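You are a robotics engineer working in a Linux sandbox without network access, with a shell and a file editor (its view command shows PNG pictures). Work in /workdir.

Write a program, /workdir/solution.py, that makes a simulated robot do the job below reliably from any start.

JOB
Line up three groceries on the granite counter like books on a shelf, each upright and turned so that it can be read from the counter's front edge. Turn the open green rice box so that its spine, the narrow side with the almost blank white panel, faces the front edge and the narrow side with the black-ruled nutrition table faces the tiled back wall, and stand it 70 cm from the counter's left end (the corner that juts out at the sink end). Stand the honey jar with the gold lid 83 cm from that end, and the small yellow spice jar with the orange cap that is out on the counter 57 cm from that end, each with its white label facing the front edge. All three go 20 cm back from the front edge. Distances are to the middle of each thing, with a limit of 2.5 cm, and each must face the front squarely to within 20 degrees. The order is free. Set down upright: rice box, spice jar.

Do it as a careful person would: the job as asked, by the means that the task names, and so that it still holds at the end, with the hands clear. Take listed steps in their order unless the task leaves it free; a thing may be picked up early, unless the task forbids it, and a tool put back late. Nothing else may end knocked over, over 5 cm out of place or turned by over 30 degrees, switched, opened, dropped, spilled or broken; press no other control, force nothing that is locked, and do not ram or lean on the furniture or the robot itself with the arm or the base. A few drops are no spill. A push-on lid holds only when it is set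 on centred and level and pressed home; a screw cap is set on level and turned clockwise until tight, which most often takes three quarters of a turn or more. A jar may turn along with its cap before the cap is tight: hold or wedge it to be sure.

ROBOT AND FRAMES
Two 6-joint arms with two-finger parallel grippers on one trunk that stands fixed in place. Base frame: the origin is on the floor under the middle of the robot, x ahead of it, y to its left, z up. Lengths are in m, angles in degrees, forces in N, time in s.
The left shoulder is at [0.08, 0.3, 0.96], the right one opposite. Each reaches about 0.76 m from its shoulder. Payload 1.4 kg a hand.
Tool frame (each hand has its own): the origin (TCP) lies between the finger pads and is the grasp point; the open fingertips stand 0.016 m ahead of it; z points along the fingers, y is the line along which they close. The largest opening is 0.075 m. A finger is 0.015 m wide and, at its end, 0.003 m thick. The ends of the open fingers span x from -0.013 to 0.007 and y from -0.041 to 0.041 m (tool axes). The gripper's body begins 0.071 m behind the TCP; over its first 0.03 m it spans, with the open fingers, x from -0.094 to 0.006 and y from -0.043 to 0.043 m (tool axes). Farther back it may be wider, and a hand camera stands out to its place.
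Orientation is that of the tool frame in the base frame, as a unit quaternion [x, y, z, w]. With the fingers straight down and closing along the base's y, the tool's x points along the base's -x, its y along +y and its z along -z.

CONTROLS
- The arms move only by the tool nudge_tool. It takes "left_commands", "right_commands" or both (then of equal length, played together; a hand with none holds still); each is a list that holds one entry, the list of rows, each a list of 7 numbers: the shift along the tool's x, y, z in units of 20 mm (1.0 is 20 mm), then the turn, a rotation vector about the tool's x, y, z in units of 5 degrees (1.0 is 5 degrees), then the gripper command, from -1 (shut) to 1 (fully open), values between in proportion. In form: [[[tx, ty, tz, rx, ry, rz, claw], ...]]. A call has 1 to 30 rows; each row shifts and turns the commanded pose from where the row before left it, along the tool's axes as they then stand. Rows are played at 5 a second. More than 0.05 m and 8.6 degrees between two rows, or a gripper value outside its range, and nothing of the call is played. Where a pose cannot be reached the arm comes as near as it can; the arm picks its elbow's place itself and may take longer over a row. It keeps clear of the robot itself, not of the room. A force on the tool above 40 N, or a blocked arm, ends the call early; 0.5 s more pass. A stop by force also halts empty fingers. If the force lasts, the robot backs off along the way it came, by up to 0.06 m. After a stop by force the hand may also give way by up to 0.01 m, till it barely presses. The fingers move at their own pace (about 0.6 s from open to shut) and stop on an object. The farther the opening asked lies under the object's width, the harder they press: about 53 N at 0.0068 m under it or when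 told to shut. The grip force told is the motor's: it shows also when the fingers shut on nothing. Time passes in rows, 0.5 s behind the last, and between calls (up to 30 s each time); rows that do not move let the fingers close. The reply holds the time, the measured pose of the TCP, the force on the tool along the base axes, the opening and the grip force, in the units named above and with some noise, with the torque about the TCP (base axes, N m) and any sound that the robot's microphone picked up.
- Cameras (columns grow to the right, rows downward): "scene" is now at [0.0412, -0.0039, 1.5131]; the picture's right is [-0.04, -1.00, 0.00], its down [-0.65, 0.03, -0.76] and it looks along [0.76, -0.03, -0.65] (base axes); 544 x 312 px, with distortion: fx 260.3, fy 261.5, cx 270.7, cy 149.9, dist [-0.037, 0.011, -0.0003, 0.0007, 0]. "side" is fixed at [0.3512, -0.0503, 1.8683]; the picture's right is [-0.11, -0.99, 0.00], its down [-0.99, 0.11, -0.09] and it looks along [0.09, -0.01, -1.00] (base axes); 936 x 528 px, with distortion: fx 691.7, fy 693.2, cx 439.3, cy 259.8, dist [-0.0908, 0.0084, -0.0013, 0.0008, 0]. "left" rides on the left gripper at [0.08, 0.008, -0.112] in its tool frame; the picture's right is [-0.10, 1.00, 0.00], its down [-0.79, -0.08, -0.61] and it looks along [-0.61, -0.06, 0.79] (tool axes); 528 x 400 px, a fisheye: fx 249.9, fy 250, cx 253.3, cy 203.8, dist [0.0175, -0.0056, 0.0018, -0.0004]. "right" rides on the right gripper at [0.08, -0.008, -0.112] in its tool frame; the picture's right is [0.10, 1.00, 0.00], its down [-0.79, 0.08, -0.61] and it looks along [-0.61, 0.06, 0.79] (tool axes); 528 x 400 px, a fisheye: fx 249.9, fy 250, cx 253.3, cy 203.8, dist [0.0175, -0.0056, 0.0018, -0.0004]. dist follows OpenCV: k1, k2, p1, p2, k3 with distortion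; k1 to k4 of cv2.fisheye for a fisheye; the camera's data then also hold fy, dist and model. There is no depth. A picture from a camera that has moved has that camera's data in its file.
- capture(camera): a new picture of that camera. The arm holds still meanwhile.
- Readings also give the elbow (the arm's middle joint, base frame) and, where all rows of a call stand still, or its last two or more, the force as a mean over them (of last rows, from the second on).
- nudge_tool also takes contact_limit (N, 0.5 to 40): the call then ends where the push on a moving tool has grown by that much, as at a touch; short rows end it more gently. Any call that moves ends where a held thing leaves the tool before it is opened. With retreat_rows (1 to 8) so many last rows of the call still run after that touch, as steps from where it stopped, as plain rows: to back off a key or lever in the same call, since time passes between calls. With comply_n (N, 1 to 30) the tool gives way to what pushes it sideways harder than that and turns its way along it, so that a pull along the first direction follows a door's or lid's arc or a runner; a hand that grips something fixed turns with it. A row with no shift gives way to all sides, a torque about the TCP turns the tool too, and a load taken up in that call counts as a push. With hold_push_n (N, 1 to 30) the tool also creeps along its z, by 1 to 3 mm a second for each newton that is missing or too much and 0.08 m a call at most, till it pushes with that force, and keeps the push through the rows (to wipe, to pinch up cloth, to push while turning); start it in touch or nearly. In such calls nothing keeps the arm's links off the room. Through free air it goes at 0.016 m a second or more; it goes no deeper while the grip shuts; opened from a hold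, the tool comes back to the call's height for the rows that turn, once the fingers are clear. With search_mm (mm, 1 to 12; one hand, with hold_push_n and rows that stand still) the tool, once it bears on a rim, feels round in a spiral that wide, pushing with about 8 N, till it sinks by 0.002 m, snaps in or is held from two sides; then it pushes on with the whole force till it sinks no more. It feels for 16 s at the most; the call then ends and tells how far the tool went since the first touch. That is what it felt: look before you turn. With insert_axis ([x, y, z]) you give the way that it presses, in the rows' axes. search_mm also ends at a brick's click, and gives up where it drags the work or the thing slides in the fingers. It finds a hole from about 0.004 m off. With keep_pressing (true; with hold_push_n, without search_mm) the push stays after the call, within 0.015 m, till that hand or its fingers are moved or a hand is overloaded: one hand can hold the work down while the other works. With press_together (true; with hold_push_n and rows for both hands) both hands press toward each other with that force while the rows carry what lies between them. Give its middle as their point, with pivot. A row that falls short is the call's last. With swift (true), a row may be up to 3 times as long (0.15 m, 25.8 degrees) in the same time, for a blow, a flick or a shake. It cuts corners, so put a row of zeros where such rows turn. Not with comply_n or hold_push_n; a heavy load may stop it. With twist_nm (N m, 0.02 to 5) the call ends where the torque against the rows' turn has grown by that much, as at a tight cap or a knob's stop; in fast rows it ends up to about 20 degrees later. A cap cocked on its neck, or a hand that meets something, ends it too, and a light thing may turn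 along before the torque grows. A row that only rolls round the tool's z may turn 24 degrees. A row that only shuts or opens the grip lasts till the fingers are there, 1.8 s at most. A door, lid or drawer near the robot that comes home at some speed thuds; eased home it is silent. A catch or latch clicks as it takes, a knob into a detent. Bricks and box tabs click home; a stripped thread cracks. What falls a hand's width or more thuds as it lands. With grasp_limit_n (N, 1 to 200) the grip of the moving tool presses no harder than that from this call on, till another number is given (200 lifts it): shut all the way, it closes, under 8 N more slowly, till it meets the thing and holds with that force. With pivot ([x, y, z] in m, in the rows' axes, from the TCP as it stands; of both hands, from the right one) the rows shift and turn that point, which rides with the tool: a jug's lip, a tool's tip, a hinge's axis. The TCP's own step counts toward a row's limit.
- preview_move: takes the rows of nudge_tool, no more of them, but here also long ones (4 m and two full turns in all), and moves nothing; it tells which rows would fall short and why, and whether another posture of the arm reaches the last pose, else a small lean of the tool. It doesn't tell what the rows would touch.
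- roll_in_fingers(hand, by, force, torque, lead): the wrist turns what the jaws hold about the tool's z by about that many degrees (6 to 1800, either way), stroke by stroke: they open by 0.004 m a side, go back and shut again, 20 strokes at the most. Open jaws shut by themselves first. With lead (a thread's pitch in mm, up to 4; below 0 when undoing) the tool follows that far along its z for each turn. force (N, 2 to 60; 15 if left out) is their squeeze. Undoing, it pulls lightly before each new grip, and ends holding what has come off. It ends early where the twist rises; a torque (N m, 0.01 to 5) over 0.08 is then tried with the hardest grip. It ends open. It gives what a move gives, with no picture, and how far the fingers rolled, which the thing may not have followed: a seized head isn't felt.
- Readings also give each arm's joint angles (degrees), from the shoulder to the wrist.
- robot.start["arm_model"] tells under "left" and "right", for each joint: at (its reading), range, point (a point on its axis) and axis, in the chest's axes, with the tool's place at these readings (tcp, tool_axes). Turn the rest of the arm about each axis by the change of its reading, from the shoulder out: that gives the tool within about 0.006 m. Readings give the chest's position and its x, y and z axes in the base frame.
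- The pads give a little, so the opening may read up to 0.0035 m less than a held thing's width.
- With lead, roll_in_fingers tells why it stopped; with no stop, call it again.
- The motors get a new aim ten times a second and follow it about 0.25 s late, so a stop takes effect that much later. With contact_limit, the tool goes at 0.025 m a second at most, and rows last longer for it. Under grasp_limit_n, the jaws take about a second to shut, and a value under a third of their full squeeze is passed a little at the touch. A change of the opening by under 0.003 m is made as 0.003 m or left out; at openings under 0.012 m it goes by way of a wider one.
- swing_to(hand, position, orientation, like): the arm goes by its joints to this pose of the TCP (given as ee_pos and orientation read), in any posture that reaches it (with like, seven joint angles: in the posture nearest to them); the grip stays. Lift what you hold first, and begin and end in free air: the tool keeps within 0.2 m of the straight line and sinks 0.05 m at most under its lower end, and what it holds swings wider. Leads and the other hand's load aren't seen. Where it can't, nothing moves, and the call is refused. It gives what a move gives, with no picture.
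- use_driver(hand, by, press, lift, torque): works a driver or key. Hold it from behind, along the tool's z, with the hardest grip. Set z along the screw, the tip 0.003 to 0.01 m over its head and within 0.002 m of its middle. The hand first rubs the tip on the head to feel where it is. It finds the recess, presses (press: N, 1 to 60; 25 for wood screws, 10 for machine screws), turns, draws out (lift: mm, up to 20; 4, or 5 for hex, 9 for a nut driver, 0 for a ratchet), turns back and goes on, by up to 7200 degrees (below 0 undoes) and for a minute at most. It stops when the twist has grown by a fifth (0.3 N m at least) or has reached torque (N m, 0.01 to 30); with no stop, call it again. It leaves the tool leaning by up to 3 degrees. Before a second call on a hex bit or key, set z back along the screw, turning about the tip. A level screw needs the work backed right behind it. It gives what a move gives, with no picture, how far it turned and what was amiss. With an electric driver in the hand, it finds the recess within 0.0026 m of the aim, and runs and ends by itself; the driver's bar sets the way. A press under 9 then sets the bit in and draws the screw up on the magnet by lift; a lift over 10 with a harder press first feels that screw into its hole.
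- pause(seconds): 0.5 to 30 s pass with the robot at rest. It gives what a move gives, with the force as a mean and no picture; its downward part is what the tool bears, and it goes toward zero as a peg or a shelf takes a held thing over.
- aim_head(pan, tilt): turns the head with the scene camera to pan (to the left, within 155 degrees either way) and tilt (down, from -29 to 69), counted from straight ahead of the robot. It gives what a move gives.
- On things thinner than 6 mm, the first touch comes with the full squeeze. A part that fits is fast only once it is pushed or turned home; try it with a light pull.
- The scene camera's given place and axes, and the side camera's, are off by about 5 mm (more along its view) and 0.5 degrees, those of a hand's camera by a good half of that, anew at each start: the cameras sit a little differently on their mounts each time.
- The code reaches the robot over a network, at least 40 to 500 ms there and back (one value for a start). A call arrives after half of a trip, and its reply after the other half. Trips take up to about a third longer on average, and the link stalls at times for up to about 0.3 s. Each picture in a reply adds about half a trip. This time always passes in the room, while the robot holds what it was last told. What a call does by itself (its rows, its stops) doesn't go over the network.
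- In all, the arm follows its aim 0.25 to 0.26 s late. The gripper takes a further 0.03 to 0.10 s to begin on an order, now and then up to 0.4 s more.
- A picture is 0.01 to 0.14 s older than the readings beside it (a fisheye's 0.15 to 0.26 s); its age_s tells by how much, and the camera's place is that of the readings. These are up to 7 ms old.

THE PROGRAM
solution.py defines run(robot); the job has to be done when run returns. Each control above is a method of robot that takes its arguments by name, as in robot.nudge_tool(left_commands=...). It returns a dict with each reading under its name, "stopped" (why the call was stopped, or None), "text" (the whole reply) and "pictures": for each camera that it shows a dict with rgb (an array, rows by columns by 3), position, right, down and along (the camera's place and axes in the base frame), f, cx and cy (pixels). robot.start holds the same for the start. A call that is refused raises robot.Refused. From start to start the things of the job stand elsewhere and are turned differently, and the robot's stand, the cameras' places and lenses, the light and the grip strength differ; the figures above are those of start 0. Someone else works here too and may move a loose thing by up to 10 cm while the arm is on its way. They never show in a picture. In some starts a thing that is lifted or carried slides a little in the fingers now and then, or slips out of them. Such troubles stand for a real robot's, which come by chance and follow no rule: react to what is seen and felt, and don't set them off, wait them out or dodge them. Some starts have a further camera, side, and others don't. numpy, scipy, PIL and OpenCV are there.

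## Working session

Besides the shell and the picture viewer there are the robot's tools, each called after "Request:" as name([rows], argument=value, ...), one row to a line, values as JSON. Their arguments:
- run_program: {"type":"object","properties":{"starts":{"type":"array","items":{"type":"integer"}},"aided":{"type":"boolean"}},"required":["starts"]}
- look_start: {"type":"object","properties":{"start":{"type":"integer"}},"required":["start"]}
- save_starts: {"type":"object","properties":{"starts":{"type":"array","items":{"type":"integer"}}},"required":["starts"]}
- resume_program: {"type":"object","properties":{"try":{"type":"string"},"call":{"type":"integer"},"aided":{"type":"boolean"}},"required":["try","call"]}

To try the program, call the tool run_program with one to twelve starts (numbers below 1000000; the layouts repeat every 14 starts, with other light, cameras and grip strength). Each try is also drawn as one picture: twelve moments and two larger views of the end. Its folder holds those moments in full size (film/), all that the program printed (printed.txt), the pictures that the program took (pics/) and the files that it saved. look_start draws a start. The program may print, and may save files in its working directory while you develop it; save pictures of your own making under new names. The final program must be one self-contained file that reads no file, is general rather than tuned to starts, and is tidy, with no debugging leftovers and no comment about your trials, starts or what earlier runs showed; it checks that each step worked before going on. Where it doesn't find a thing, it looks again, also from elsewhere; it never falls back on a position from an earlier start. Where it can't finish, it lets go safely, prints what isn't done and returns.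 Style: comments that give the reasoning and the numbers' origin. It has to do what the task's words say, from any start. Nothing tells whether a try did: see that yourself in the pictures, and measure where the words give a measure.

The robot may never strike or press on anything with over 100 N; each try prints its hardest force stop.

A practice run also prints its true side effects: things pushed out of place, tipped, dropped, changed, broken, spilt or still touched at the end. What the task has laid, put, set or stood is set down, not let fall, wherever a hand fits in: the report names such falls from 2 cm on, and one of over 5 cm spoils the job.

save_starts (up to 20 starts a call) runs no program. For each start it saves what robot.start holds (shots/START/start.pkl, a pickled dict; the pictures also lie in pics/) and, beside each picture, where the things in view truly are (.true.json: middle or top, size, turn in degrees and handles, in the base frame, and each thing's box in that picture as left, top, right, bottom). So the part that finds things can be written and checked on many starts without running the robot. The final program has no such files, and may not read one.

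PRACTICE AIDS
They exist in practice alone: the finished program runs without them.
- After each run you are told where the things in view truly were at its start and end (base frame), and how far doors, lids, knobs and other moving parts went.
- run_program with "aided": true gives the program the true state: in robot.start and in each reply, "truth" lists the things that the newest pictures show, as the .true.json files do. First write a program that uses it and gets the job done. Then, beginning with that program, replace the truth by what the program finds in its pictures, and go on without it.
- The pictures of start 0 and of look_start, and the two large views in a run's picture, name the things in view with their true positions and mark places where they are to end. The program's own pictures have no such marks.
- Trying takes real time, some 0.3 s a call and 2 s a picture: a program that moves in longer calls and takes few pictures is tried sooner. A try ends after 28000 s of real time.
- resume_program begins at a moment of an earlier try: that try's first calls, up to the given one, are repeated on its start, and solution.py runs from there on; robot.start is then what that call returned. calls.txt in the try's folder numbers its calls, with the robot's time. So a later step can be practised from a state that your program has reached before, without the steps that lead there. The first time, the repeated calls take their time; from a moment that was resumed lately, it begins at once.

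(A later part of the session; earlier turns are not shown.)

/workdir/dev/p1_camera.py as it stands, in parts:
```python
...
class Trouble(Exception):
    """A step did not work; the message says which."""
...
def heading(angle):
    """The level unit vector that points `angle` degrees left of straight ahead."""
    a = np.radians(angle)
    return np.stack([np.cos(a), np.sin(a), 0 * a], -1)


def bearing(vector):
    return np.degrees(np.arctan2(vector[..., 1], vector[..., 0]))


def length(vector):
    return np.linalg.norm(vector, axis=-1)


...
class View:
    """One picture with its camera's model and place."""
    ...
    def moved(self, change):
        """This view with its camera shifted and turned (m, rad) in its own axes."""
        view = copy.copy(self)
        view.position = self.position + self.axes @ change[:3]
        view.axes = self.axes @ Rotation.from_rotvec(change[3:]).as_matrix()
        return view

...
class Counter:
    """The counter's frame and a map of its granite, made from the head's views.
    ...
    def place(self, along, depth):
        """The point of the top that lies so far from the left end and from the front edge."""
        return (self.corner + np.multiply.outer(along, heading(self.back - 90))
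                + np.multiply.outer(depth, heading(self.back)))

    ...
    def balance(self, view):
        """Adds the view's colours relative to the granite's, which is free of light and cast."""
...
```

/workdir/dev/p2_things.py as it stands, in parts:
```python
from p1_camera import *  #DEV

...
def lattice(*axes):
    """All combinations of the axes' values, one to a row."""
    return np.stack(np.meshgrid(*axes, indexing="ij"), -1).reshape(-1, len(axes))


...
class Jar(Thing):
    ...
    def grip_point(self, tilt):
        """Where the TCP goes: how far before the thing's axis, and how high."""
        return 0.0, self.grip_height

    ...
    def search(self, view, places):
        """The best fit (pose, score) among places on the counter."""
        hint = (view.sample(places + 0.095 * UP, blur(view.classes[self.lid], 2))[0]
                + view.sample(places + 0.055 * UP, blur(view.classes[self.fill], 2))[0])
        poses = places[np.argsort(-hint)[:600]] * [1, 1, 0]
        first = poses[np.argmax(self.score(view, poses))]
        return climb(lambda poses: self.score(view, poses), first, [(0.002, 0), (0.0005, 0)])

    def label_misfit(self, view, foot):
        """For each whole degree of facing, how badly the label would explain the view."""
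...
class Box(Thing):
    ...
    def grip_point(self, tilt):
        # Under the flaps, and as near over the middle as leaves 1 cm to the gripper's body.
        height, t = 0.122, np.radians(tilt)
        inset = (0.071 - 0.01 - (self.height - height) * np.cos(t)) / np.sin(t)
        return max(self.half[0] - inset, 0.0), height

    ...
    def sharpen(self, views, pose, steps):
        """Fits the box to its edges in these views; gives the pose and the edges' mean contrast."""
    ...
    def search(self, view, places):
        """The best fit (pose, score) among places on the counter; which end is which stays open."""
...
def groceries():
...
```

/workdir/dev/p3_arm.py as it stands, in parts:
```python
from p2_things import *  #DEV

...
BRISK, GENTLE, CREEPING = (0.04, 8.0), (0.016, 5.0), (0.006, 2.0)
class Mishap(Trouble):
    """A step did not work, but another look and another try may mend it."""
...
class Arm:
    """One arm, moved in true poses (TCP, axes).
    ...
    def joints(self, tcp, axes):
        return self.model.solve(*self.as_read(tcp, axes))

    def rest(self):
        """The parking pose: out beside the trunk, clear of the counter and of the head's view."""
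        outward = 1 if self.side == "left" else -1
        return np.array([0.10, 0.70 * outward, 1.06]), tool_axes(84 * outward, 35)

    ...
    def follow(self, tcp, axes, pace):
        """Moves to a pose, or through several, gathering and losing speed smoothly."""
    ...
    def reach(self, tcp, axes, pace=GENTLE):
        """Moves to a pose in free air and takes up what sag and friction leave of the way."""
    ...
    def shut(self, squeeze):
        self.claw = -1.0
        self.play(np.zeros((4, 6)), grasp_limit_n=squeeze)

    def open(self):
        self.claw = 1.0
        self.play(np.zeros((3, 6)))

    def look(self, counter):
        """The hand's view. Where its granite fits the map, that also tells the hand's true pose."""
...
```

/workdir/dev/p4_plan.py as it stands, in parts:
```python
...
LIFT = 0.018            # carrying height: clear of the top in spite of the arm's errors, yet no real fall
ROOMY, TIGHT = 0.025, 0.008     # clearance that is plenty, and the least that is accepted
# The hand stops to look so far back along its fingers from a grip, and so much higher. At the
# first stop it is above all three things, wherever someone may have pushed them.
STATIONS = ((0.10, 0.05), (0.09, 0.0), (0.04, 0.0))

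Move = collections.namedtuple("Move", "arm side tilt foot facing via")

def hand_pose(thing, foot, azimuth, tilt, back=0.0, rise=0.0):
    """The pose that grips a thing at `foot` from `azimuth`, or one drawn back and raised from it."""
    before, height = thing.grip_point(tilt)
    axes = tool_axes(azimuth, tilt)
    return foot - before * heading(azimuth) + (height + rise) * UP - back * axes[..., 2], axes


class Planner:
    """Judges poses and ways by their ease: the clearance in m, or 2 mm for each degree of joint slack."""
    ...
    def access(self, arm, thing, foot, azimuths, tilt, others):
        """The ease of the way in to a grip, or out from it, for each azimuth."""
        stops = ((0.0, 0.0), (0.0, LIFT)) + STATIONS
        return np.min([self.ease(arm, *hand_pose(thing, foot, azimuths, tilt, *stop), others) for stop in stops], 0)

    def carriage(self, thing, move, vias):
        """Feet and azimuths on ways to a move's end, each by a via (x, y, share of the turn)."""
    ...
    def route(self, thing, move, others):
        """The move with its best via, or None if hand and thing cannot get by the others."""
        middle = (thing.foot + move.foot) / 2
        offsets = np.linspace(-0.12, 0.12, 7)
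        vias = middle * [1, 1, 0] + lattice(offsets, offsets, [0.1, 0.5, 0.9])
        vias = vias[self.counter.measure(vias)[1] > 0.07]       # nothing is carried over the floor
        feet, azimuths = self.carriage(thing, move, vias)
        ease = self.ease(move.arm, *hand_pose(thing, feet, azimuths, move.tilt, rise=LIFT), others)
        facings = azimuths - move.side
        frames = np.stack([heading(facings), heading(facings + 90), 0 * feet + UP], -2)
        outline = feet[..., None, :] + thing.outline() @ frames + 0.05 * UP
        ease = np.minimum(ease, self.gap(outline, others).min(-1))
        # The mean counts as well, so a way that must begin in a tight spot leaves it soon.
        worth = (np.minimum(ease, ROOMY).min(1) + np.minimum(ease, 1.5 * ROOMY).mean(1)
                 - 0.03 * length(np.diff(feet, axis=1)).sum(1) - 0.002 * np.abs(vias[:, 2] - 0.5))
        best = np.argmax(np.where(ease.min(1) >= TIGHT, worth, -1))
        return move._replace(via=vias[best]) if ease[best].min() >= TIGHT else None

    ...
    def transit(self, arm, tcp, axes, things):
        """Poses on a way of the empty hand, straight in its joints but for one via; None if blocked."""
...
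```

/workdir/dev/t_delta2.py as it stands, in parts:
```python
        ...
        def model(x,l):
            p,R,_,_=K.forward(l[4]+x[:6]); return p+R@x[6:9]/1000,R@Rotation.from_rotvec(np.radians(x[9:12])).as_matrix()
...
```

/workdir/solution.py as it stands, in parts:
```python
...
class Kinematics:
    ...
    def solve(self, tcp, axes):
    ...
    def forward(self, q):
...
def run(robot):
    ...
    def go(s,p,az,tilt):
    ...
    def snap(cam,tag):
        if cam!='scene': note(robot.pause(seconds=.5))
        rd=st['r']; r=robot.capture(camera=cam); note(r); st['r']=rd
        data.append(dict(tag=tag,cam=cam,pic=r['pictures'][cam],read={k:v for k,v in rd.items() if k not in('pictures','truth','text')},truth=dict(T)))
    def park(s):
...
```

```bash
cd /workdir; python3 - <<'E'
s=open('dev/p4_plan.py').read()
a=s.index('# The hand stops to look'); b=s.index('Move = coll')
s=s[:a]+'''STATIONS = (0.09, 0.04)         # the hand stops to look so far back along its fingers from a grip

'''+s[b:]
s=s.replace("stops = ((0.0, 0.0), (0.0, LIFT)) + STATIONS","stops = [(0.0, LIFT)] + [(back, 0.0) for back in (0.0, *STATIONS)]")
s=s.replace("- 0.002 * np.abs(vias[:, 2] - 0.5))","- 0.002 * np.abs(vias[:, 2] - 0.5)\n                 - 0.01 * length((vias - middle)[:, :2]))")
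open('dev/p4_plan.py','w').write(s)
E
cat > dev/p5_job.py <<'E'
from p4_plan import *  #DEV


# ---------------------------------------------------------------- the job

DEPTH = 0.20            # the job's distance from the front edge
EARLY = 0.007           # aimed short of the job's distances from the left end
NEAR, SQUARE = 0.009, 10.0      # what counts as in place: well within the job's 2.5 cm and 20 degrees
HEAD_VIEWS = ((0, 50), (30, 48), (50, 45), (-35, 50), (15, 62), (15, 35))


class Job:
    def __init__(self, robot):
        self.robot = robot
        self.arms = [Arm(robot, "left"), Arm(robot, "right")]
        self.things = groceries()
        self.counter, self.planner, self.head = None, None, None
        self.kept = None

    # ------------------------------------------------------------ seeing

    def head_view(self, aim):
        if aim != self.head:
            self.robot.aim_head(pan=aim[0], tilt=aim[1])
            self.head = aim
        return View(self.robot.capture(camera="scene")["pictures"]["scene"])

    def scene(self, aim=HEAD_VIEWS[0]):
        return self.counter.balance(self.head_view(aim).moved(self.counter.mount))

    def places(self, thing):
        """Where to seek a thing: on the whole counter, or as far as someone may have pushed it."""
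        if thing.foot is None:
            return self.counter.place(*lattice(np.arange(0, 1.5, 0.005), np.arange(0.01, 0.45, 0.005)).T)
        offsets = np.arange(-0.13, 0.13, 0.003)
        return thing.foot + lattice(offsets, offsets, [0])

    def settle(self, thing, pose):
        """Takes a fitted pose over; a box keeps the end for its spine that is nearer to the old one."""
        foot = np.array([*pose[:2], TOP])
        if thing.foot is None or length(foot - thing.foot) > 0.02:
            thing.read = False
        if isinstance(thing, Box):
            before = self.counter.back + 100 if thing.facing is None else thing.facing
            thing.facing = before + wrap(2 * (pose[2] - before)) / 2
        thing.foot = foot

    def glance(self, view):
        """Notes which things the head's view shows elsewhere than believed; gives those not seen."""
        unseen = []
        for thing in self.things:
            pose, score = thing.search(view, self.places(thing))
            DEV.log("  glance", thing.name, pose, round(score, 2), DEV.err(thing, pose), level=2)  #DEV
            if score < 0.5:
                unseen.append(thing)
            elif thing.foot is None or length(pose[:2] - thing.foot[:2]) > 0.012:
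                self.settle(thing, pose)
                thing.read = False
                if thing.facing is None:
                    thing.facing = float(np.argmin(thing.label_misfit(view, thing.foot)))
        return unseen

    def inspect(self, arm, thing, scene=None):
        """Measures a thing with the hand's camera; False if it is not in that view."""
        view = arm.look(self.counter)
        if isinstance(thing, Box):
            scene = scene or self.scene()
            pose, score = thing.search(scene, self.places(thing))
            if score >= 0.5:
                self.settle(thing, pose)
            pose = np.array([*thing.foot[:2], thing.facing])
            pose, score = thing.sharpen([scene, view], pose, [(0.002, 2), (0.001, 1), (0.0005, 0.5)])
            DEV.log("  inspect", thing.name, pose, round(score, 2), DEV.err(thing, pose))  #DEV
            if score < 0.2:
                return False
            self.settle(thing, pose)
            end = 0 if (view.position - thing.foot) @ heading(thing.facing) > 0 else 180
            ruling = thing.ruling(view, thing.foot, thing.facing + end)
            DEV.log("  ruling", ruling)  #DEV
            if ruling is not None and not thing.read:
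                thing.facing += end + (180 if ruling > 0.06 else 0)
                thing.read = True
            return True
        pose, score = thing.search(view, self.places(thing))
        if score < 0.4:
            DEV.log("  inspect FAILED", thing.name, pose, round(score, 2))  #DEV
            return False
        self.settle(thing, pose)
        if length(view.position - thing.foot) > 0.17 or not thing.read:
            thing.facing, thing.read = float(np.argmin(thing.label_misfit(view, thing.foot))), True
        DEV.log("  inspect", thing.name, pose[:2], thing.facing, round(score, 2), DEV.err(thing, [*pose[:2], thing.facing]), round(length(view.position - thing.foot), 3))  #DEV
        return True

    # ------------------------------------------------------------ deciding

    def goal(self, thing):
        return self.counter.place(thing.along - EARLY, DEPTH), self.counter.back + 180

    def in_place(self, thing):
        foot, facing = self.goal(thing)
        return thing.read and length(thing.foot - foot) < NEAR and abs(wrap(thing.facing - facing)) < SQUARE

    def others(self, thing):
        return [other for other in self.things if other is not thing]

    def homeward(self, thing, others):
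        """A move that brings a thing home, or one after which a second grip turns it well on."""
        foot, facing = self.goal(thing)
        kept = self.kept[1:] if self.kept and self.kept[0] is thing else None
        move = self.planner.move(thing, others, foot, facing, kept)
        if move and abs(wrap(move.facing - facing)) > 6:
            second = self.planner.move(thing.at(foot, move.facing), others, foot, facing)
            if not second or abs(wrap(second.facing - facing)) > max(6, abs(wrap(move.facing - facing)) - 30):
                return None
        return move

    def choose(self, todo):
        """The next thing and its move. If none can go home, one is set aside so that one can."""
        for thing in todo:
            move = self.homeward(thing, self.others(thing))
            if move:
                return thing, move
        spots = self.counter.place(*lattice(np.arange(0.4, 1.05, 0.08), [0.1, 0.18]).T)
        for thing in self.things:
            others = self.others(thing)
            for spot in spots[np.argsort(length(spots - thing.foot))[:8]]:
                move = self.planner.move(thing, others, spot, thing.facing)
                if move:
                    aside = thing.at(spot, move.facing)
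                    if any(self.homeward(aside, others) if one is thing else
                           self.homeward(one, [aside] + [other for other in others if other is not one])
                           for one in todo):
                        return thing, move
        raise Trouble("no way was found to move the " + " or the ".join(thing.name for thing in todo))

    # ------------------------------------------------------------ moving

    def unfold(self):
        """The hands begin below the counter's top: straight up, then out to the sides."""
        for arm in self.arms:
            tcp, axes = arm.pose()
            arm.follow([tcp[0] - 0.01, tcp[1], TOP + 0.12], axes, BRISK)
            way = np.linspace(arm.model.solve(*arm.reading), arm.joints(*arm.rest()), 40)
            arm.follow(*arm.model.forward(way)[:2], BRISK)
            arm.parked = True

    def travel(self, arm, tcp, axes):
        way = self.planner.transit(arm, tcp, axes, self.things)
        if way is None:
            raise Mishap(f"the {arm.side} hand has no free way")
        arm.follow(*way, BRISK)

    def park(self, arms):
        for arm in arms:
            if not arm.parked:
                self.travel(arm, *arm.rest())
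                arm.parked, self.kept = True, None

    def carry_out(self, thing, move):
        """Goes to a move's first station. Only with that view of the thing is the move begun."""
        arm, tilt, azimuth = move.arm, move.tilt, thing.facing + move.side
        DEV.log(thing.name, arm.side, "az", round(wrap(azimuth)), "->", round(wrap(move.facing + move.side)), "tilt", tilt, "to", move.foot[:2], round(move.facing), "via", move.via)  #DEV
        station = hand_pose(thing, thing.foot, azimuth, tilt, STATIONS[0])
        tcp, axes = arm.pose()
        turn = np.degrees(Rotation.from_matrix(station[1] @ axes.T).magnitude())
        if not (self.kept and self.kept[:2] == (thing, arm) and length(station[0] - tcp) < 0.03 and turn < 12):
            self.park(other for other in self.arms if other is not arm)
            self.travel(arm, *station)
            self.kept = thing, arm, azimuth, tilt
            scene = self.scene()
            self.glance(scene)
            if not self.inspect(arm, thing, scene):
                self.kept = None
            return
        self.kept = None
        foot = thing.foot
        arm.reach(*hand_pose(thing, thing.foot, azimuth, tilt, STATIONS[1]))
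        if not self.inspect(arm, thing) or length(thing.foot - foot) > 0.015:
            self.withdraw(arm, STATIONS[0] - STATIONS[1])
            return
        if isinstance(thing, Box):
            azimuth = thing.facing + move.side
        self.take(arm, thing, azimuth, tilt)
        try:
            self.carry(thing, move, azimuth)
        finally:
            thing.read = False
            self.put(arm, thing, tilt)
        self.kept = thing, arm, move.facing + move.side, tilt
        if not self.inspect(arm, thing):
            self.kept = None

    def withdraw(self, arm, back):
        tcp, axes = arm.pose()
        arm.follow(tcp - back * axes[:, 2], axes, GENTLE)

    def take(self, arm, thing, azimuth, tilt):
        arm.reach(*hand_pose(thing, thing.foot, azimuth, tilt))
        DEV.snap(arm, "open")  #DEV
        arm.shut(thing.squeeze)
        DEV.log("  shut", arm.opening, arm.reply[arm.side + "_grasp_force"], (arm.pose()[0] - hand_pose(thing, thing.foot, azimuth, tilt)[0]) * 1000)  #DEV
        if abs(arm.opening - thing.width + 0.001) > 0.006:
            arm.open()
            self.withdraw(arm, STATIONS[0])
            raise Mishap(f"the grip on the {thing.name} missed")

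    def carry(self, thing, move, azimuth):
        arm, tilt = move.arm, move.tilt
        arm.reach(*hand_pose(thing, thing.foot, azimuth, tilt, rise=LIFT), CREEPING)
        DEV.snap(arm, "lifted")  #DEV
        feet, azimuths = self.planner.carriage(thing.at(thing.foot, azimuth - move.side), move, move.via[None])
        arm.follow(*hand_pose(thing, feet[0], azimuths[0], tilt, rise=LIFT), GENTLE)
        arm.look(self.counter)
        DEV.truth(thing)  #DEV
        arm.reach(*hand_pose(thing, move.foot, azimuths[0, -1], tilt, rise=LIFT / 2), CREEPING)
        DEV.snap(arm, "hover")  #DEV

    def put(self, arm, thing, tilt):
        """Lowers a thing where the hand is until the hand no longer follows, and lets it go."""
        tcp, axes = arm.pose()
        azimuth = bearing(axes[:, 1]) - 90
        before, height = thing.grip_point(tilt)
        tcp[2] = min(tcp[2], TOP + height + 0.002)
        for _ in range(8):
            last = arm.pose()[0][2]
            tcp[2] -= 0.005
            arm.follow(tcp, axes, CREEPING)
            DEV.log("  down", round((arm.pose()[0][2] - TOP - height) * 1000, 1), arm.reply[arm.side + "_ft_force"], arm.opening)  #DEV
            if last - arm.pose()[0][2] < 0.002:
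                break
        DEV.snap(arm, "down")  #DEV
        foot = (arm.pose()[0] + before * heading(azimuth)) * [1, 1, 0] + TOP * UP
        thing.foot = foot
        if isinstance(thing, Box):
            thing.facing = azimuth - self.side
        arm.open()
        self.withdraw(arm, STATIONS[0])

    def do(self):
        self.unfold()
        self.counter = Counter([self.head_view(aim) for aim in HEAD_VIEWS])
        self.planner = Planner(self.counter, self.arms)
        DEV.log("corner", self.counter.corner, self.counter.back)  #DEV
        self.glance(self.scene())
        for _ in range(30):
            todo = [thing for thing in self.things if not self.in_place(thing)]
            try:
                if todo:
                    thing, move = self.choose(todo)
                    self.side = move.side
                    self.carry_out(thing, move)
                else:
                    self.park(self.arms)
                    self.glance(self.scene())
                    if all(map(self.in_place, self.things)):
                        return
            except Mishap as mishap:
                print(mishap)
                self.kept = None


def run(robot):
    DEV.robot = robot  #DEV
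    job = Job(robot)
    DEV.job = job  #DEV
    job.do()
    DEV.log("END", DEV.time)  #DEV
E
cat > dev/p0_dev.py <<'E'
import numpy as np
np.set_printoptions(precision=3,suppress=True,linewidth=200)
class Dev:
    LEVEL=__LEVEL__; SNAP=__SNAP__; time=0; T={}
    NAMES={'rice box':'long grain rice box'}
    def note(s,r):
        s.time=r.get('time_s',s.time)
        for t in r.get('truth',[]):
            o=s.T.get(t['name'])
            if o and 'centre' in t and t['name']!='lid' and np.abs(np.array(t['centre'])-o['centre']).max()>.003: s.log('     (moved',t['name'],np.array(t['centre'])-o['centre'],t.get('yaw',0)-o.get('yaw',0),')')
            s.T[t['name']]=t
    def log(s,*a,level=1):
        if level<=s.LEVEL: print(f'{s.time:5.1f}',*a)
    def truth(s,thing):
        t=s.T.get(s.NAMES.get(thing.name,thing.name))
        if t: s.log('     truth',t)
    def err(s,thing,pose):
        t=s.T.get(s.NAMES.get(thing.name,thing.name))
        if not t: return ''
        e=(np.array(pose[:2])-t['centre'][:2])*1000
        y=(pose[2]-t['yaw']+90)%180-90 if 'box' in thing.name else (pose[2]-t['yaw']+90+180)%360-180
        return f'err {e[0]:.1f} {e[1]:.1f} {y:.0f}'
    def snap(s,arm,tag):
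        if s.SNAP:
            s.log('     snap',tag); s.robot.capture(camera=arm.side); s.robot.capture(camera='scene')
    def wrap(s,robot):
        cap=robot.capture
        class R:
            def __getattr__(r,n): return getattr(robot,n)
            def capture(r,**k):
                x=cap(**k); s.note(x); return x
        return R()
DEV=Dev()
E
cat > dev/build.py <<'E'
import sys,re
# build.py final | build.py LEVEL SNAP
final=sys.argv[1]=='final'
out=''
for f in ('p1_camera','p2_things','p3_arm','p4_plan','p5_job'):
    for l in open(f'/workdir/dev/{f}.py'):
        if re.match(r'from p\d_\w+ import',l): continue
        if final and l.rstrip().endswith('#DEV'): continue
        out+=l
if not final:
    out=open('/workdir/dev/p0_dev.py').read().replace('__LEVEL__',sys.argv[1]).replace('__SNAP__',sys.argv[2])+out.replace('DEV.robot = robot ','DEV.robot = robot = DEV.wrap(robot) ')
open('/workdir/solution.py','w').write(out)
compile(out,'solution.py','exec')
print(len(out.splitlines()),'lines')
E
python3 dev/build.py 2 1; cd dev; python3 t_plan.py | grep -v honey | grep -v spice
```

```text
1180 lines
0
   rice box left az -90 -> 0 tilt 62 rest 0.0 via [0.  0.  0.5] ease 0.048 0.072 0.08
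1
   rice box left az -90 -> 0 tilt 62 rest 0.0 via [0.  0.  0.5] ease 0.038 0.072 0.08
2
   rice box left az -90 -> 0 tilt 62 rest 0.0 via [0.  0.  0.5] ease 0.052 0.07 0.08
3
   rice box left az -90 -> 0 tilt 62 rest 0.0 via [0.  0.  0.5] ease 0.032 0.082 0.08
4
   rice box left az -90 -> 0 tilt 70 rest 0.0 via [0.  0.  0.5] ease 0.04 0.062 0.08
5
   rice box left az -90 -> 0 tilt 62 rest 0.0 via [0.  0.  0.5] ease 0.024 0.082 0.08
6
   rice box left az -90 -> 0 tilt 62 rest 0.0 via [0.  0.  0.5] ease 0.055 0.072 0.08
7
   rice box left az -90 -> 0 tilt 62 rest 0.0 via [0.  0.  0.5] ease 0.033 0.072 0.07
8
   rice box left az -90 -> 0 tilt 62 rest 0.0 via [0.  0.  0.5] ease 0.037 0.072 0.08
9
   rice box left az -90 -> 0 tilt 62 rest 0.0 via [0.  0.  0.5] ease 0.04 0.079 0.07
10
   rice box left az -90 -> 0 tilt 70 rest 0.0 via [0.  0.  0.5] ease 0.046 0.056 0.07
11
   rice box left az -90 -> 0 tilt 70 rest 0.0 via [0.  0.  0.5] ease 0.042 0.062 0.08
12
   rice box left az -90 -> 0 tilt 62 rest 0.0 via [0.  0.  0.5] ease 0.046 0.072 0.07
13
   rice box left az -90 -> 0 tilt 70 rest 0.0 via [0.  0.  0.5] ease 0.022 0.063 0.07
```

Request:
run_program(starts=[0], aided=true)

```text
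start 0: the program ran to its end; ended at 561 s after 393 calls; force stops 0; side effects: none; picture: runs/006_start0/film.png
truly, at the start (base frame, m): long grain rice box middle [0.502, -0.081, 0.985], turned -90.0 degrees; counter front strip top [0.48, -0.35, 0.9], turned -90.0 degrees; honey jar middle [0.513, -0.208, 0.948], turned -163.0 degrees; spice jar middle [0.521, 0.228, 0.95], turned 4.0 degrees; lid middle [0.513, -0.208, 0.992], turned -163.0 degrees; lid middle [0.521, 0.228, 0.994], turned 4.0 degrees; top left drawer unit drawer middle [0.593, 0.39, 0.78], slid to 0.0 (shut 0.0, open 0.475); kitchen scale tare button middle [0.654, 0.465, 0.919], slid to -0.0 (shut 0.0, open 0.002); second left drawer unit drawer middle [0.593, 0.39, 0.636], slid to 0.0 (shut 0.0, open 0.475); right pan cupboard door middle [0.394, -0.221, 0.511], turned to 0.0 degrees (shut 0.0, open 108.0); water jug middle [0.72, 0.29, 0.972], turned 110.0 degrees; top right drawer unit drawer middle [0.593, -0.6, 0.78], slid to 0.0 (shut 0.0, open 0.475)
truly, at the end (base frame, m): long grain rice box middle [0.512, -0.073, 0.985], turned -103.0 degrees; counter front strip top [0.48, -0.35, 0.9], turned -90.0 degrees; honey jar middle [0.507, -0.211, 0.948], turned -162.0 degrees; spice jar middle [0.547, 0.091, 0.95], turned -81.0 degrees; lid middle [0.507, -0.211, 0.992], turned -162.0 degrees; lid middle [0.547, 0.091, 0.994], turned -81.0 degrees; bamboo board middle [0.778, -0.054, 0.909], turned -90.0 degrees; steel ladle middle [0.768, -0.371, 0.916], turned -2.0 degrees
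truly, parts that move: top left drawer unit drawer slides from 0 (shut) to 475 (open) mm: 0 at the start, 0 to 0 on the way, 0 at the end; kitchen scale tare button slides from 0 (shut) to 2 (open) mm: -0 at the start, -0 to -0 on the way, -0 at the end; second left drawer unit drawer slides from 0 (shut) to 475 (open) mm: 0 at the start, 0 to 0 on the way, 0 at the end; right pan cupboard door turns from 0 (shut) to 108 (open) degrees: 0 at the start, 0 to 0 on the way, 0 at the end; top right drawer unit drawer slides from 0 (shut) to 475 (open) mm: 0 at the start, 0 to 0 on the way, 0 at the end; left stove knob turns from 0 (shut) to 165 (open) degrees: 0 at the start, 0 to 0 on the way, 0 at the end
 0.04 0.082
527.7   glance rice box [ 0.509 -0.072 75.4  ] 0.82 err -2.9 0.9 -2
527.7   glance honey jar [ 0.508 -0.21   0.   ] 0.74 err 1.3 1.1 -108
527.7   glance spice jar [0.548 0.093 0.   ] 0.64 err 1.3 2.3 171
529.8   located (177, 197) shift [-5.704  1.604 -1.906] change [ 3.547  4.123 -3.703] twist [2.722 0.795 0.188]
529.8   inspect honey jar [ 0.506 -0.211] 144.0 0.78 err -1.2 0.1 36 0.257
529.8 honey jar right az 34 -> 70 tilt 50 to [ 0.549 -0.175] 180 via [ 0.527 -0.233  0.5  ]
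529.8   transit 50 ease 0.038 0.075
535.5   glance rice box [ 0.509 -0.073 74.5  ] 0.82 err -2.9 0.4 -2
535.5   glance honey jar [ 0.508 -0.209  0.   ] 0.76 err 1.3 1.6 -108
535.5   glance spice jar [0.549 0.093 0.   ] 0.64 err 1.8 2.3 171
537.6   located (181, 197) shift [-9.982 -1.477  1.083] change [-4.278 -3.082  2.989] twist [ 3.092  1.612 -0.335]
537.6   inspect honey jar [ 0.506 -0.211] 102.0 0.71 err -0.7 0.1 -6 0.273
537.6 honey jar right az -8 -> 70 tilt 50 to [ 0.549 -0.175] 180 via [ 0.528 -0.233  0.9  ]
537.6   transit 91 ease 0.042 0.084
543.0   glance rice box [ 0.509 -0.072 75.2  ] 0.8 err -2.9 0.9 -2
543.0   glance honey jar [ 0.508 -0.209  0.   ] 0.74 err 0.8 1.6 -108
543.0   glance spice jar [0.549 0.094 0.   ] 0.64 err 1.8 2.8 171
545.2   located (177, 191) shift [-6.039  1.258 -1.897] change [ 3.943  2.735 -2.98 ] twist [2.751 0.769 0.221]
545.2   inspect honey jar [ 0.506 -0.211] 146.0 0.77 err -1.2 0.1 38 0.259
545.2 honey jar right az 36 -> 70 tilt 50 to [ 0.549 -0.175] 180 via [ 0.527 -0.233  0.5  ]
545.2   transit 50 ease 0.043 0.075
550.9   glance rice box [ 0.509 -0.073 74.8  ] 0.82 err -2.9 0.4 -2
550.9   glance honey jar [ 0.508 -0.209  0.   ] 0.75 err 1.3 1.6 -108
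550.9   glance spice jar [0.549 0.094 0.   ] 0.64 err 1.8 2.8 171
553.0   located (182, 197) shift [-9.955 -2.065  0.977] change [-3.916 -3.323  2.874] twist [ 3.105  1.594 -0.462]
553.0   inspect honey jar [ 0.506 -0.211] 102.0 0.71 err -1.2 0.1 -6 0.274
553.0 honey jar right az -8 -> 70 tilt 50 to [ 0.549 -0.175] 180 via [ 0.527 -0.233  0.9  ]
553.0   transit 91 ease 0.042 0.083
558.4   glance rice box [ 0.509 -0.073 74.5  ] 0.83 err -2.9 0.4 -2
558.4   glance honey jar [ 0.508 -0.21   0.   ] 0.73 err 0.8 1.1 -108
558.4   glance spice jar [0.548 0.093 0.   ] 0.64 err 1.3 2.3 171
560.5   located (183, 199) shift [-5.659  1.795 -2.251] change [ 4.295  3.86  -3.228] twist [2.707 0.788 0.172]
560.5   inspect honey jar [ 0.506 -0.211] 145.0 0.77 err -1.2 0.1 37 0.257
560.5 END 560.5
```

```bash
cd /workdir; head -150 runs/006_start0/printed.txt | cut -c1-230; ls runs/006_start0/pics | head -60
```

```text
 12.4 corner [0.349 0.648 0.9  ] -0.014740014363489142
 12.4   glance rice box [ 0.501 -0.08  88.5  ] 0.81 err -1.4 1.0 -2
 12.4   glance honey jar [ 0.515 -0.206  0.   ] 0.73 err 1.6 2.0 -107
 12.4   glance spice jar [0.522 0.231 0.   ] 0.68 err 1.2 2.5 86
 12.4 rice box left az -92 -> 0 tilt 62 to [ 0.549 -0.045] 180 via [ 0.525 -0.063  0.5  ]
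 12.4   transit 36 ease 0.024 0.067
 37.5   glance rice box [ 0.5  -0.08 87.7 ] 0.8 err -1.9 1.0 -2
 37.5   glance honey jar [ 0.515 -0.205  0.   ] 0.73 err 1.6 2.5 -107
 37.5   glance spice jar [0.521 0.23  0.   ] 0.67 err 0.2 2.0 86
 39.6   located (152, 185) shift [ 1.61   8.609 -2.488] change [ 1.61   8.609 -2.488] twist [ 1.09   0.017 -0.233]
 39.6   inspect rice box [ 0.5   -0.079 88.7  ] 0.48 err -1.9 2.0 -1
 39.6   ruling 0.0043208073
 39.6 rice box left az -91 -> 0 tilt 62 to [ 0.549 -0.045] 180 via [ 0.525 -0.062  0.5  ]
 42.5    reach [ 0.076 -1.778 -3.033] [ 0.197 -0.145  0.322] lag [0. 0. 0.]
 43.5    reach [-0.624 -0.178  3.367] [-0.234 -0.234  0.002] lag [ 0.061 -1.423 -2.426]
 44.4    reach [-0.524  0.222  3.267] [-0.234 -0.234  0.002] lag [-0.439 -1.566  0.268]
 46.5   located (143, 175) shift [ 1.612  7.739 -5.508] change [ 0.002 -0.87  -3.019] twist [ 1.284  0.091 -0.267]
 46.5   inspect rice box [ 0.5   -0.079 88.8  ] 0.46 err -1.9 2.0 -1
 46.5   ruling 0.008160331
 49.5    reach [  0.65   -0.317 -12.292] [ 0.79   1.513 -0.098] lag [-0.858 -1.388  2.882]
 50.8    reach [0.35  0.183 1.208] [-0.107 -0.073 -0.1  ] lag [-0.338 -1.642 -6.952]
 50.8      snap open
 55.1   shut 0.0475 16.2 [ 1.05  -0.583 -3.508]
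 57.3    reach [-1.05  -0.717 18.608] [-1.792 -1.465 -0.586] lag [-0.338 -1.642 -6.952]
 58.8    reach [-0.35  -2.817 17.908] [-1.978 -1.865 -0.631] lag [-1.178 -2.216  7.934]
 60.4      (moved long grain rice box [-0.003  0.001  0.003] 0.0 )
 60.4    reach [ 2.75  -3.217 13.608] [-2.096 -2.417 -0.776] lag [-1.459 -4.47  22.261]
 62.1      (moved long grain rice box [ 0.002  0.    -0.003] 0.0 )
 62.1   down 0.5 [7.7, -3.8, 1.6] 0.0473
 63.2   down -0.1 [7.3, -1.7, 2.3] 0.0473
 63.2      snap down
 65.3      (moved long grain rice box [ 0.007  0.001 -0.002] -9.0 )
something holds the left hand back
 67.8 rice box left az -90 -> 0 tilt 62 to [ 0.549 -0.045] 180 via [ 0.523 -0.061  0.5  ]
 67.8   transit 36 ease 0.024 0.062
 77.2   glance rice box [ 0.502 -0.074 83.2  ] 0.84 err -2.6 1.9 1
 77.2   glance honey jar [ 0.515 -0.206  0.   ] 0.74 err 1.6 2.0 -107
 77.2   glance spice jar [0.521 0.23  0.   ] 0.67 err 0.2 2.0 86
 79.3   located (146, 161) shift [ 1.378  7.702 -3.559] change [-0.234 -0.038  1.949] twist [ 1.091  0.067 -0.196]
 79.3   inspect rice box [   0.507   -0.074 -274.3  ] 0.45 err 1.9 2.4 4
 79.3   ruling 0.0071710697
 79.3 rice box left az -94 -> 0 tilt 70 to [ 0.549 -0.045] 180 via [ 0.528 -0.06   0.5  ]
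 79.3   transit 88 ease 0.025 0.06
 85.8   glance rice box [ 0.501 -0.075 80.3  ] 0.82 err -4.1 1.4 -2
 85.8   glance honey jar [ 0.515 -0.206  0.   ] 0.72 err 1.6 2.0 -107
 85.8   glance spice jar [0.521 0.23  0.   ] 0.67 err 0.2 2.0 86
 87.9   located (106, 128) shift [ 1.385  6.852 -4.786] change [ 0.007 -0.85  -1.228] twist [ 0.834  0.073 -0.016]
 87.9   inspect rice box [   0.503   -0.074 -277.7  ] 0.44 err -2.1 1.9 0
 87.9   ruling 0.0062277284
 87.9 rice box left az -98 -> 0 tilt 70 to [ 0.549 -0.045] 180 via [ 0.526 -0.06   0.5  ]
 90.7    reach [  2.054   1.942 -25.833] [2.837 2.298 0.6  ] lag [-1.459 -4.47  22.261]
 92.4    reach [ 1.154  1.442 -8.733] [0.744 0.385 0.335] lag [ 0.185 -2.916  1.594]
 93.6    reach [-0.846  1.142 -3.533] [0.267 0.304 0.317] lag [ 1.108 -1.763 -5.392]
 95.7   located (106, 137) shift [ 1.889  7.575 -5.072] change [ 0.504  0.723 -0.286] twist [ 1.059 -0.017 -0.189]
 95.7   inspect rice box [   0.506   -0.074 -275.5  ] 0.45 err 0.9 2.4 2
 95.7   ruling 0.0067613986
 98.6    reach [-4.321 -1.391 12.572] [-0.933 -0.861 -0.352] lag [ 0.431 -0.849 -8.218]
100.0    reach [-1.421 -0.791  8.672] [-0.631 -0.676 -0.49 ] lag [-3.025 -1.962  1.839]
101.1    reach [0.679 0.409 0.372] [-0.068 -0.156  0.015] lag [-4.162 -2.595  8.777]
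101.1      snap open
107.0   shut 0.0479 15.3 [-1.879  0.391  0.028]
108.8    reach [ 2.679 -1.591 16.672] [-2.379 -1.876 -0.786] lag [-4.162 -2.595  8.777]
111.2    reach [ 1.579 -0.791 15.472] [-2.17  -2.204 -0.96 ] lag [-2.019 -3.868 22.115]
113.8   down 1.5 [5.9, -1.7, -1.9] 0.0477
113.8      snap down
something holds the left hand back
118.2 rice box left az -94 -> 0 tilt 70 to [ 0.549 -0.045] 180 via [ 0.527 -0.059  0.5  ]
118.2   transit 88 ease 0.025 0.056
123.9   glance rice box [ 0.5   -0.074 83.1  ] 0.85 err -2.4 1.2 -1
123.9   glance honey jar [ 0.515 -0.206  0.   ] 0.74 err 1.6 2.0 -107
123.9   glance spice jar [0.522 0.231 0.   ] 0.67 err 0.7 2.5 86
125.9   located (99, 114) shift [ 1.292  6.981 -4.216] change [-0.597 -0.594  0.856] twist [ 0.859 -0.084 -0.06 ]
125.9   inspect rice box [   0.499   -0.074 -277.4  ] 0.46 err -2.9 1.2 -1
125.9   ruling 0.006203155
125.9 rice box left az -97 -> 0 tilt 70 to [ 0.549 -0.045] 180 via [ 0.524 -0.06   0.5  ]
129.0    reach [  2.381   2.323 -29.403] [3.001 2.718 1.055] lag [-2.019 -3.868 22.115]
130.9    reach [ 1.081  0.823 -5.503] [0.887 0.393 0.479] lag [-0.114 -2.01  -1.408]
132.0    reach [ 0.081  0.023 -0.103] [-0.19   0.074  0.062] lag [ 0.751 -1.352 -5.811]
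133.2   located (114, 140) shift [ 1.663  7.38  -4.81 ] change [ 0.371  0.399 -0.594] twist [ 1.035 -0.016 -0.195]
133.2   inspect rice box [   0.5     -0.073 -277.3  ] 0.46 err -2.4 2.2 -1
133.2   ruling 0.006223106
136.2    reach [-1.147 -0.249  1.61 ] [-0.179  0.123 -0.088] lag [ 0.751 -1.352 -5.811]
136.2      snap open
140.7   shut 0.0471 15.9 [ 0.947  0.249 -6.21 ]
142.4    reach [-1.547 -1.049 20.91 ] [-1.956 -1.192 -0.876] lag [ 0.751 -1.352 -5.811]
144.4      (moved long grain rice box [-0.003  0.002  0.002] 0.0 )
144.4    reach [-0.247 -3.349 18.71 ] [-2.963 -2.459 -1.241] lag [-0.487 -2.191 10.917]
146.7      (moved long grain rice box [ 0.004 -0.004 -0.001] 0.0 )
146.7    reach [-3.347  0.251 18.21 ] [-1.827 -1.965 -0.845] lag [-0.684 -4.87  25.885]
148.6   down -2.3 [5.7, -1.8, -0.4] 0.0473
149.7   down -3.8 [7.9, -2.5, 2.0] 0.0473
149.7      snap down
154.3 STOP time_s: 154.3
left_ee_pos: [0.5117, 0.0004, 1.0895]
left_orientation: [0.615, 0.507, -0.443, 0.41]
left_ft_force: [-3.3, 0.9, -0.2]
left_ft_torque: [0.03, -0.04, 0.02]
left_grip_width: 0.075
left_grasp_force: 0.0
left_joint angles: [18.0, 54.8, 0.0, 18.6, 74.2, 18.7, -59.5]
left_elbow: [0.2841, 0.2269, 1.1118]
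left hand out of reach, approached as far as the arm can: row 9 (row 9: the arm can't take that pose from this posture; short by 0.004 m and 0.0 degrees)
right_ee_pos: [0.1006, -0.699, 1.0605]
right_orientation: [0.639, 0.709, -0.201, 0.222]
right_ft_force: [0.1, 0.7, -0.7]
right_ft_torque: [0.01, 0.02, 0.06]
right_grip_width: 0.075
right_grasp_force: 0.0
right_joint angles: [-84.2, 7.6, 0.0, 82.2, 55.3, 89.9, -0.2]
right_elbow: [0.0661, -0.3542, 1.2219]
left joints allow a turn about the tool's z of: [60.0, 0.0]
chest position: [-0.0002, 0.0, 0.96]
chest axes: [[1.0, 0.0, 0.0], [0.0, 1.0, 0.0], [0.0, 0.0, 1.0]]
head pan, tilt: [0.1, 49.9]
the left arm was stopped: out of reach
154.3 rice box left az -96 -> 0 tilt 70 to [ 0.549 -0.045] 180 via [ 0.527 -0.06   0.5  ]
154.3   transit 150 ease 0.015 0.08
163.2   glance rice box [ 0.503 -0.075 83.7  ] 0.82 err -1.2 1.9 1
163.2   glance honey jar [ 0.515 -0.206  0.   ] 0.72 err 1.6 1.5 -107
163.2   glance spice jar [0.521 0.231 0.   ] 0.66 err 0.2 2.5 86
165.4   located (126, 158) shift [-0.254  5.261 -3.546] change [-1.917 -2.119  1.263] twist [ 0.885 -0.081 -0.359]
165.4   inspect rice box [   0.506   -0.075 -273.8  ] 0.48 err 1.8 2.4 3
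165.4   ruling 0.006875776
165.4 rice box left az -94 -> 0 tilt 70 to [ 0.549 -0.045] 180 via [ 0.527 -0.06   0.5  ]
168.3    reach [-4.292 -1.741  8.527] [-0.04  -1.077  0.307] lag [0. 0. 0.]
169.4    reach [-1.592 -0.641  4.527] [ 0.1   -0.344  0.094] lag [-3.434 -1.392  6.822]
170.5    reach [-0.092 -0.541 -0.773] [ 0.048  0.033 -0.359] lag [-4.708 -1.905 10.443]
171.8   located (126, 145) shift [ 1.57   7.477 -5.748] change [ 1.824  2.216 -2.201] twist [ 1.112  0.068 -0.182]
171.8   inspect rice box [   0.506   -0.075 -273.8  ] 0.46 err 1.8 2.4 3
171.8   ruling 0.0077458224
174.8    reach [  3.092  -1.761 -14.952] [ 0.527  1.507 -0.292] lag [-4.708 -1.905 10.443]
176.2    reach [-0.408  0.239  0.048] [ 0.008  0.152 -0.429] lag [-2.234 -3.314 -1.519]
176.2      snap open
180.4   shut 0.0479 16.1 [-2.192 -1.639 -2.848]
182.1    reach [ 0.992  0.739 18.748] [-1.338 -1.71  -0.201] lag [-2.234 -3.314 -1.519]
183.7    reach [ 1.392 -0.661 17.548] [-2.052 -2.165 -0.756] lag [-1.441 -2.723 13.479]
185.5      (moved long grain rice box [0.    0.001 0.004] 0.0 )
185.5    reach [ 0.392 -2.461 13.048] [-2.244 -2.522 -0.997] lag [-0.327 -3.251 27.517]
187.2      (moved long grain rice box [ 0.002  0.    -0.003] 0.0 )
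187.2   down 1.0 [-3.2, 0.1, -4.3] 0.0479
188.3   down 0.9 [12.9, -3.4, 2.9] 0.0479
188.3      snap down
190.4      (moved long grain rice box [ 0.006  0.001 -0.002] -8.0 )
something holds the left hand back
193.0 rice box left az -93 -> 0 tilt 70 to [ 0.549 -0.045] 180 via [ 0.528 -0.059  0.5  ]
193.0   transit 88 ease 0.025 0.06
198.5   glance rice box [ 0.509 -0.072 75.4  ] 0.81 err -2.9 0.9 -2
198.5   glance honey jar [ 0.515 -0.206  0.   ] 0.73 err 1.6 2.0 -107
198.5   glance spice jar [0.521 0.23  0.   ] 0.68 err 0.2 2.0 86
200.6   located (129, 140) shift [ 1.421  6.855 -4.728] change [-0.149 -0.622  1.02 ] twist [0.88  0.157 0.001]
000_left.json
000_left.png
000_right.json
000_right.png
000_scene.json
000_scene.png
000_side.json
000_side.png
008_scene.json
008_scene.png
010_scene.json
010_scene.png
012_scene.json
012_scene.png
014_scene.json
014_scene.png
016_scene.json
016_scene.png
018_scene.json
018_scene.png
020_scene.json
020_scene.png
024_scene.json
024_scene.png
026_left.json
026_left.png
033_left.json
033_left.png
034_scene.json
034_scene.png
037_left.json
037_left.png
038_scene.json
038_scene.png
047_left.json
047_left.png
048_scene.json
048_scene.png
054_scene.json
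054_scene.png
056_left.json
056_left.png
059_scene.json
059_scene.png
061_left.json
061_left.png
068_left.json
068_left.png
069_scene.json
069_scene.png
073_left.json
073_left.png
074_scene.json
074_scene.png
081_left.json
081_left.png
082_scene.json
082_scene.png
087_scene.json
087_scene.png
```

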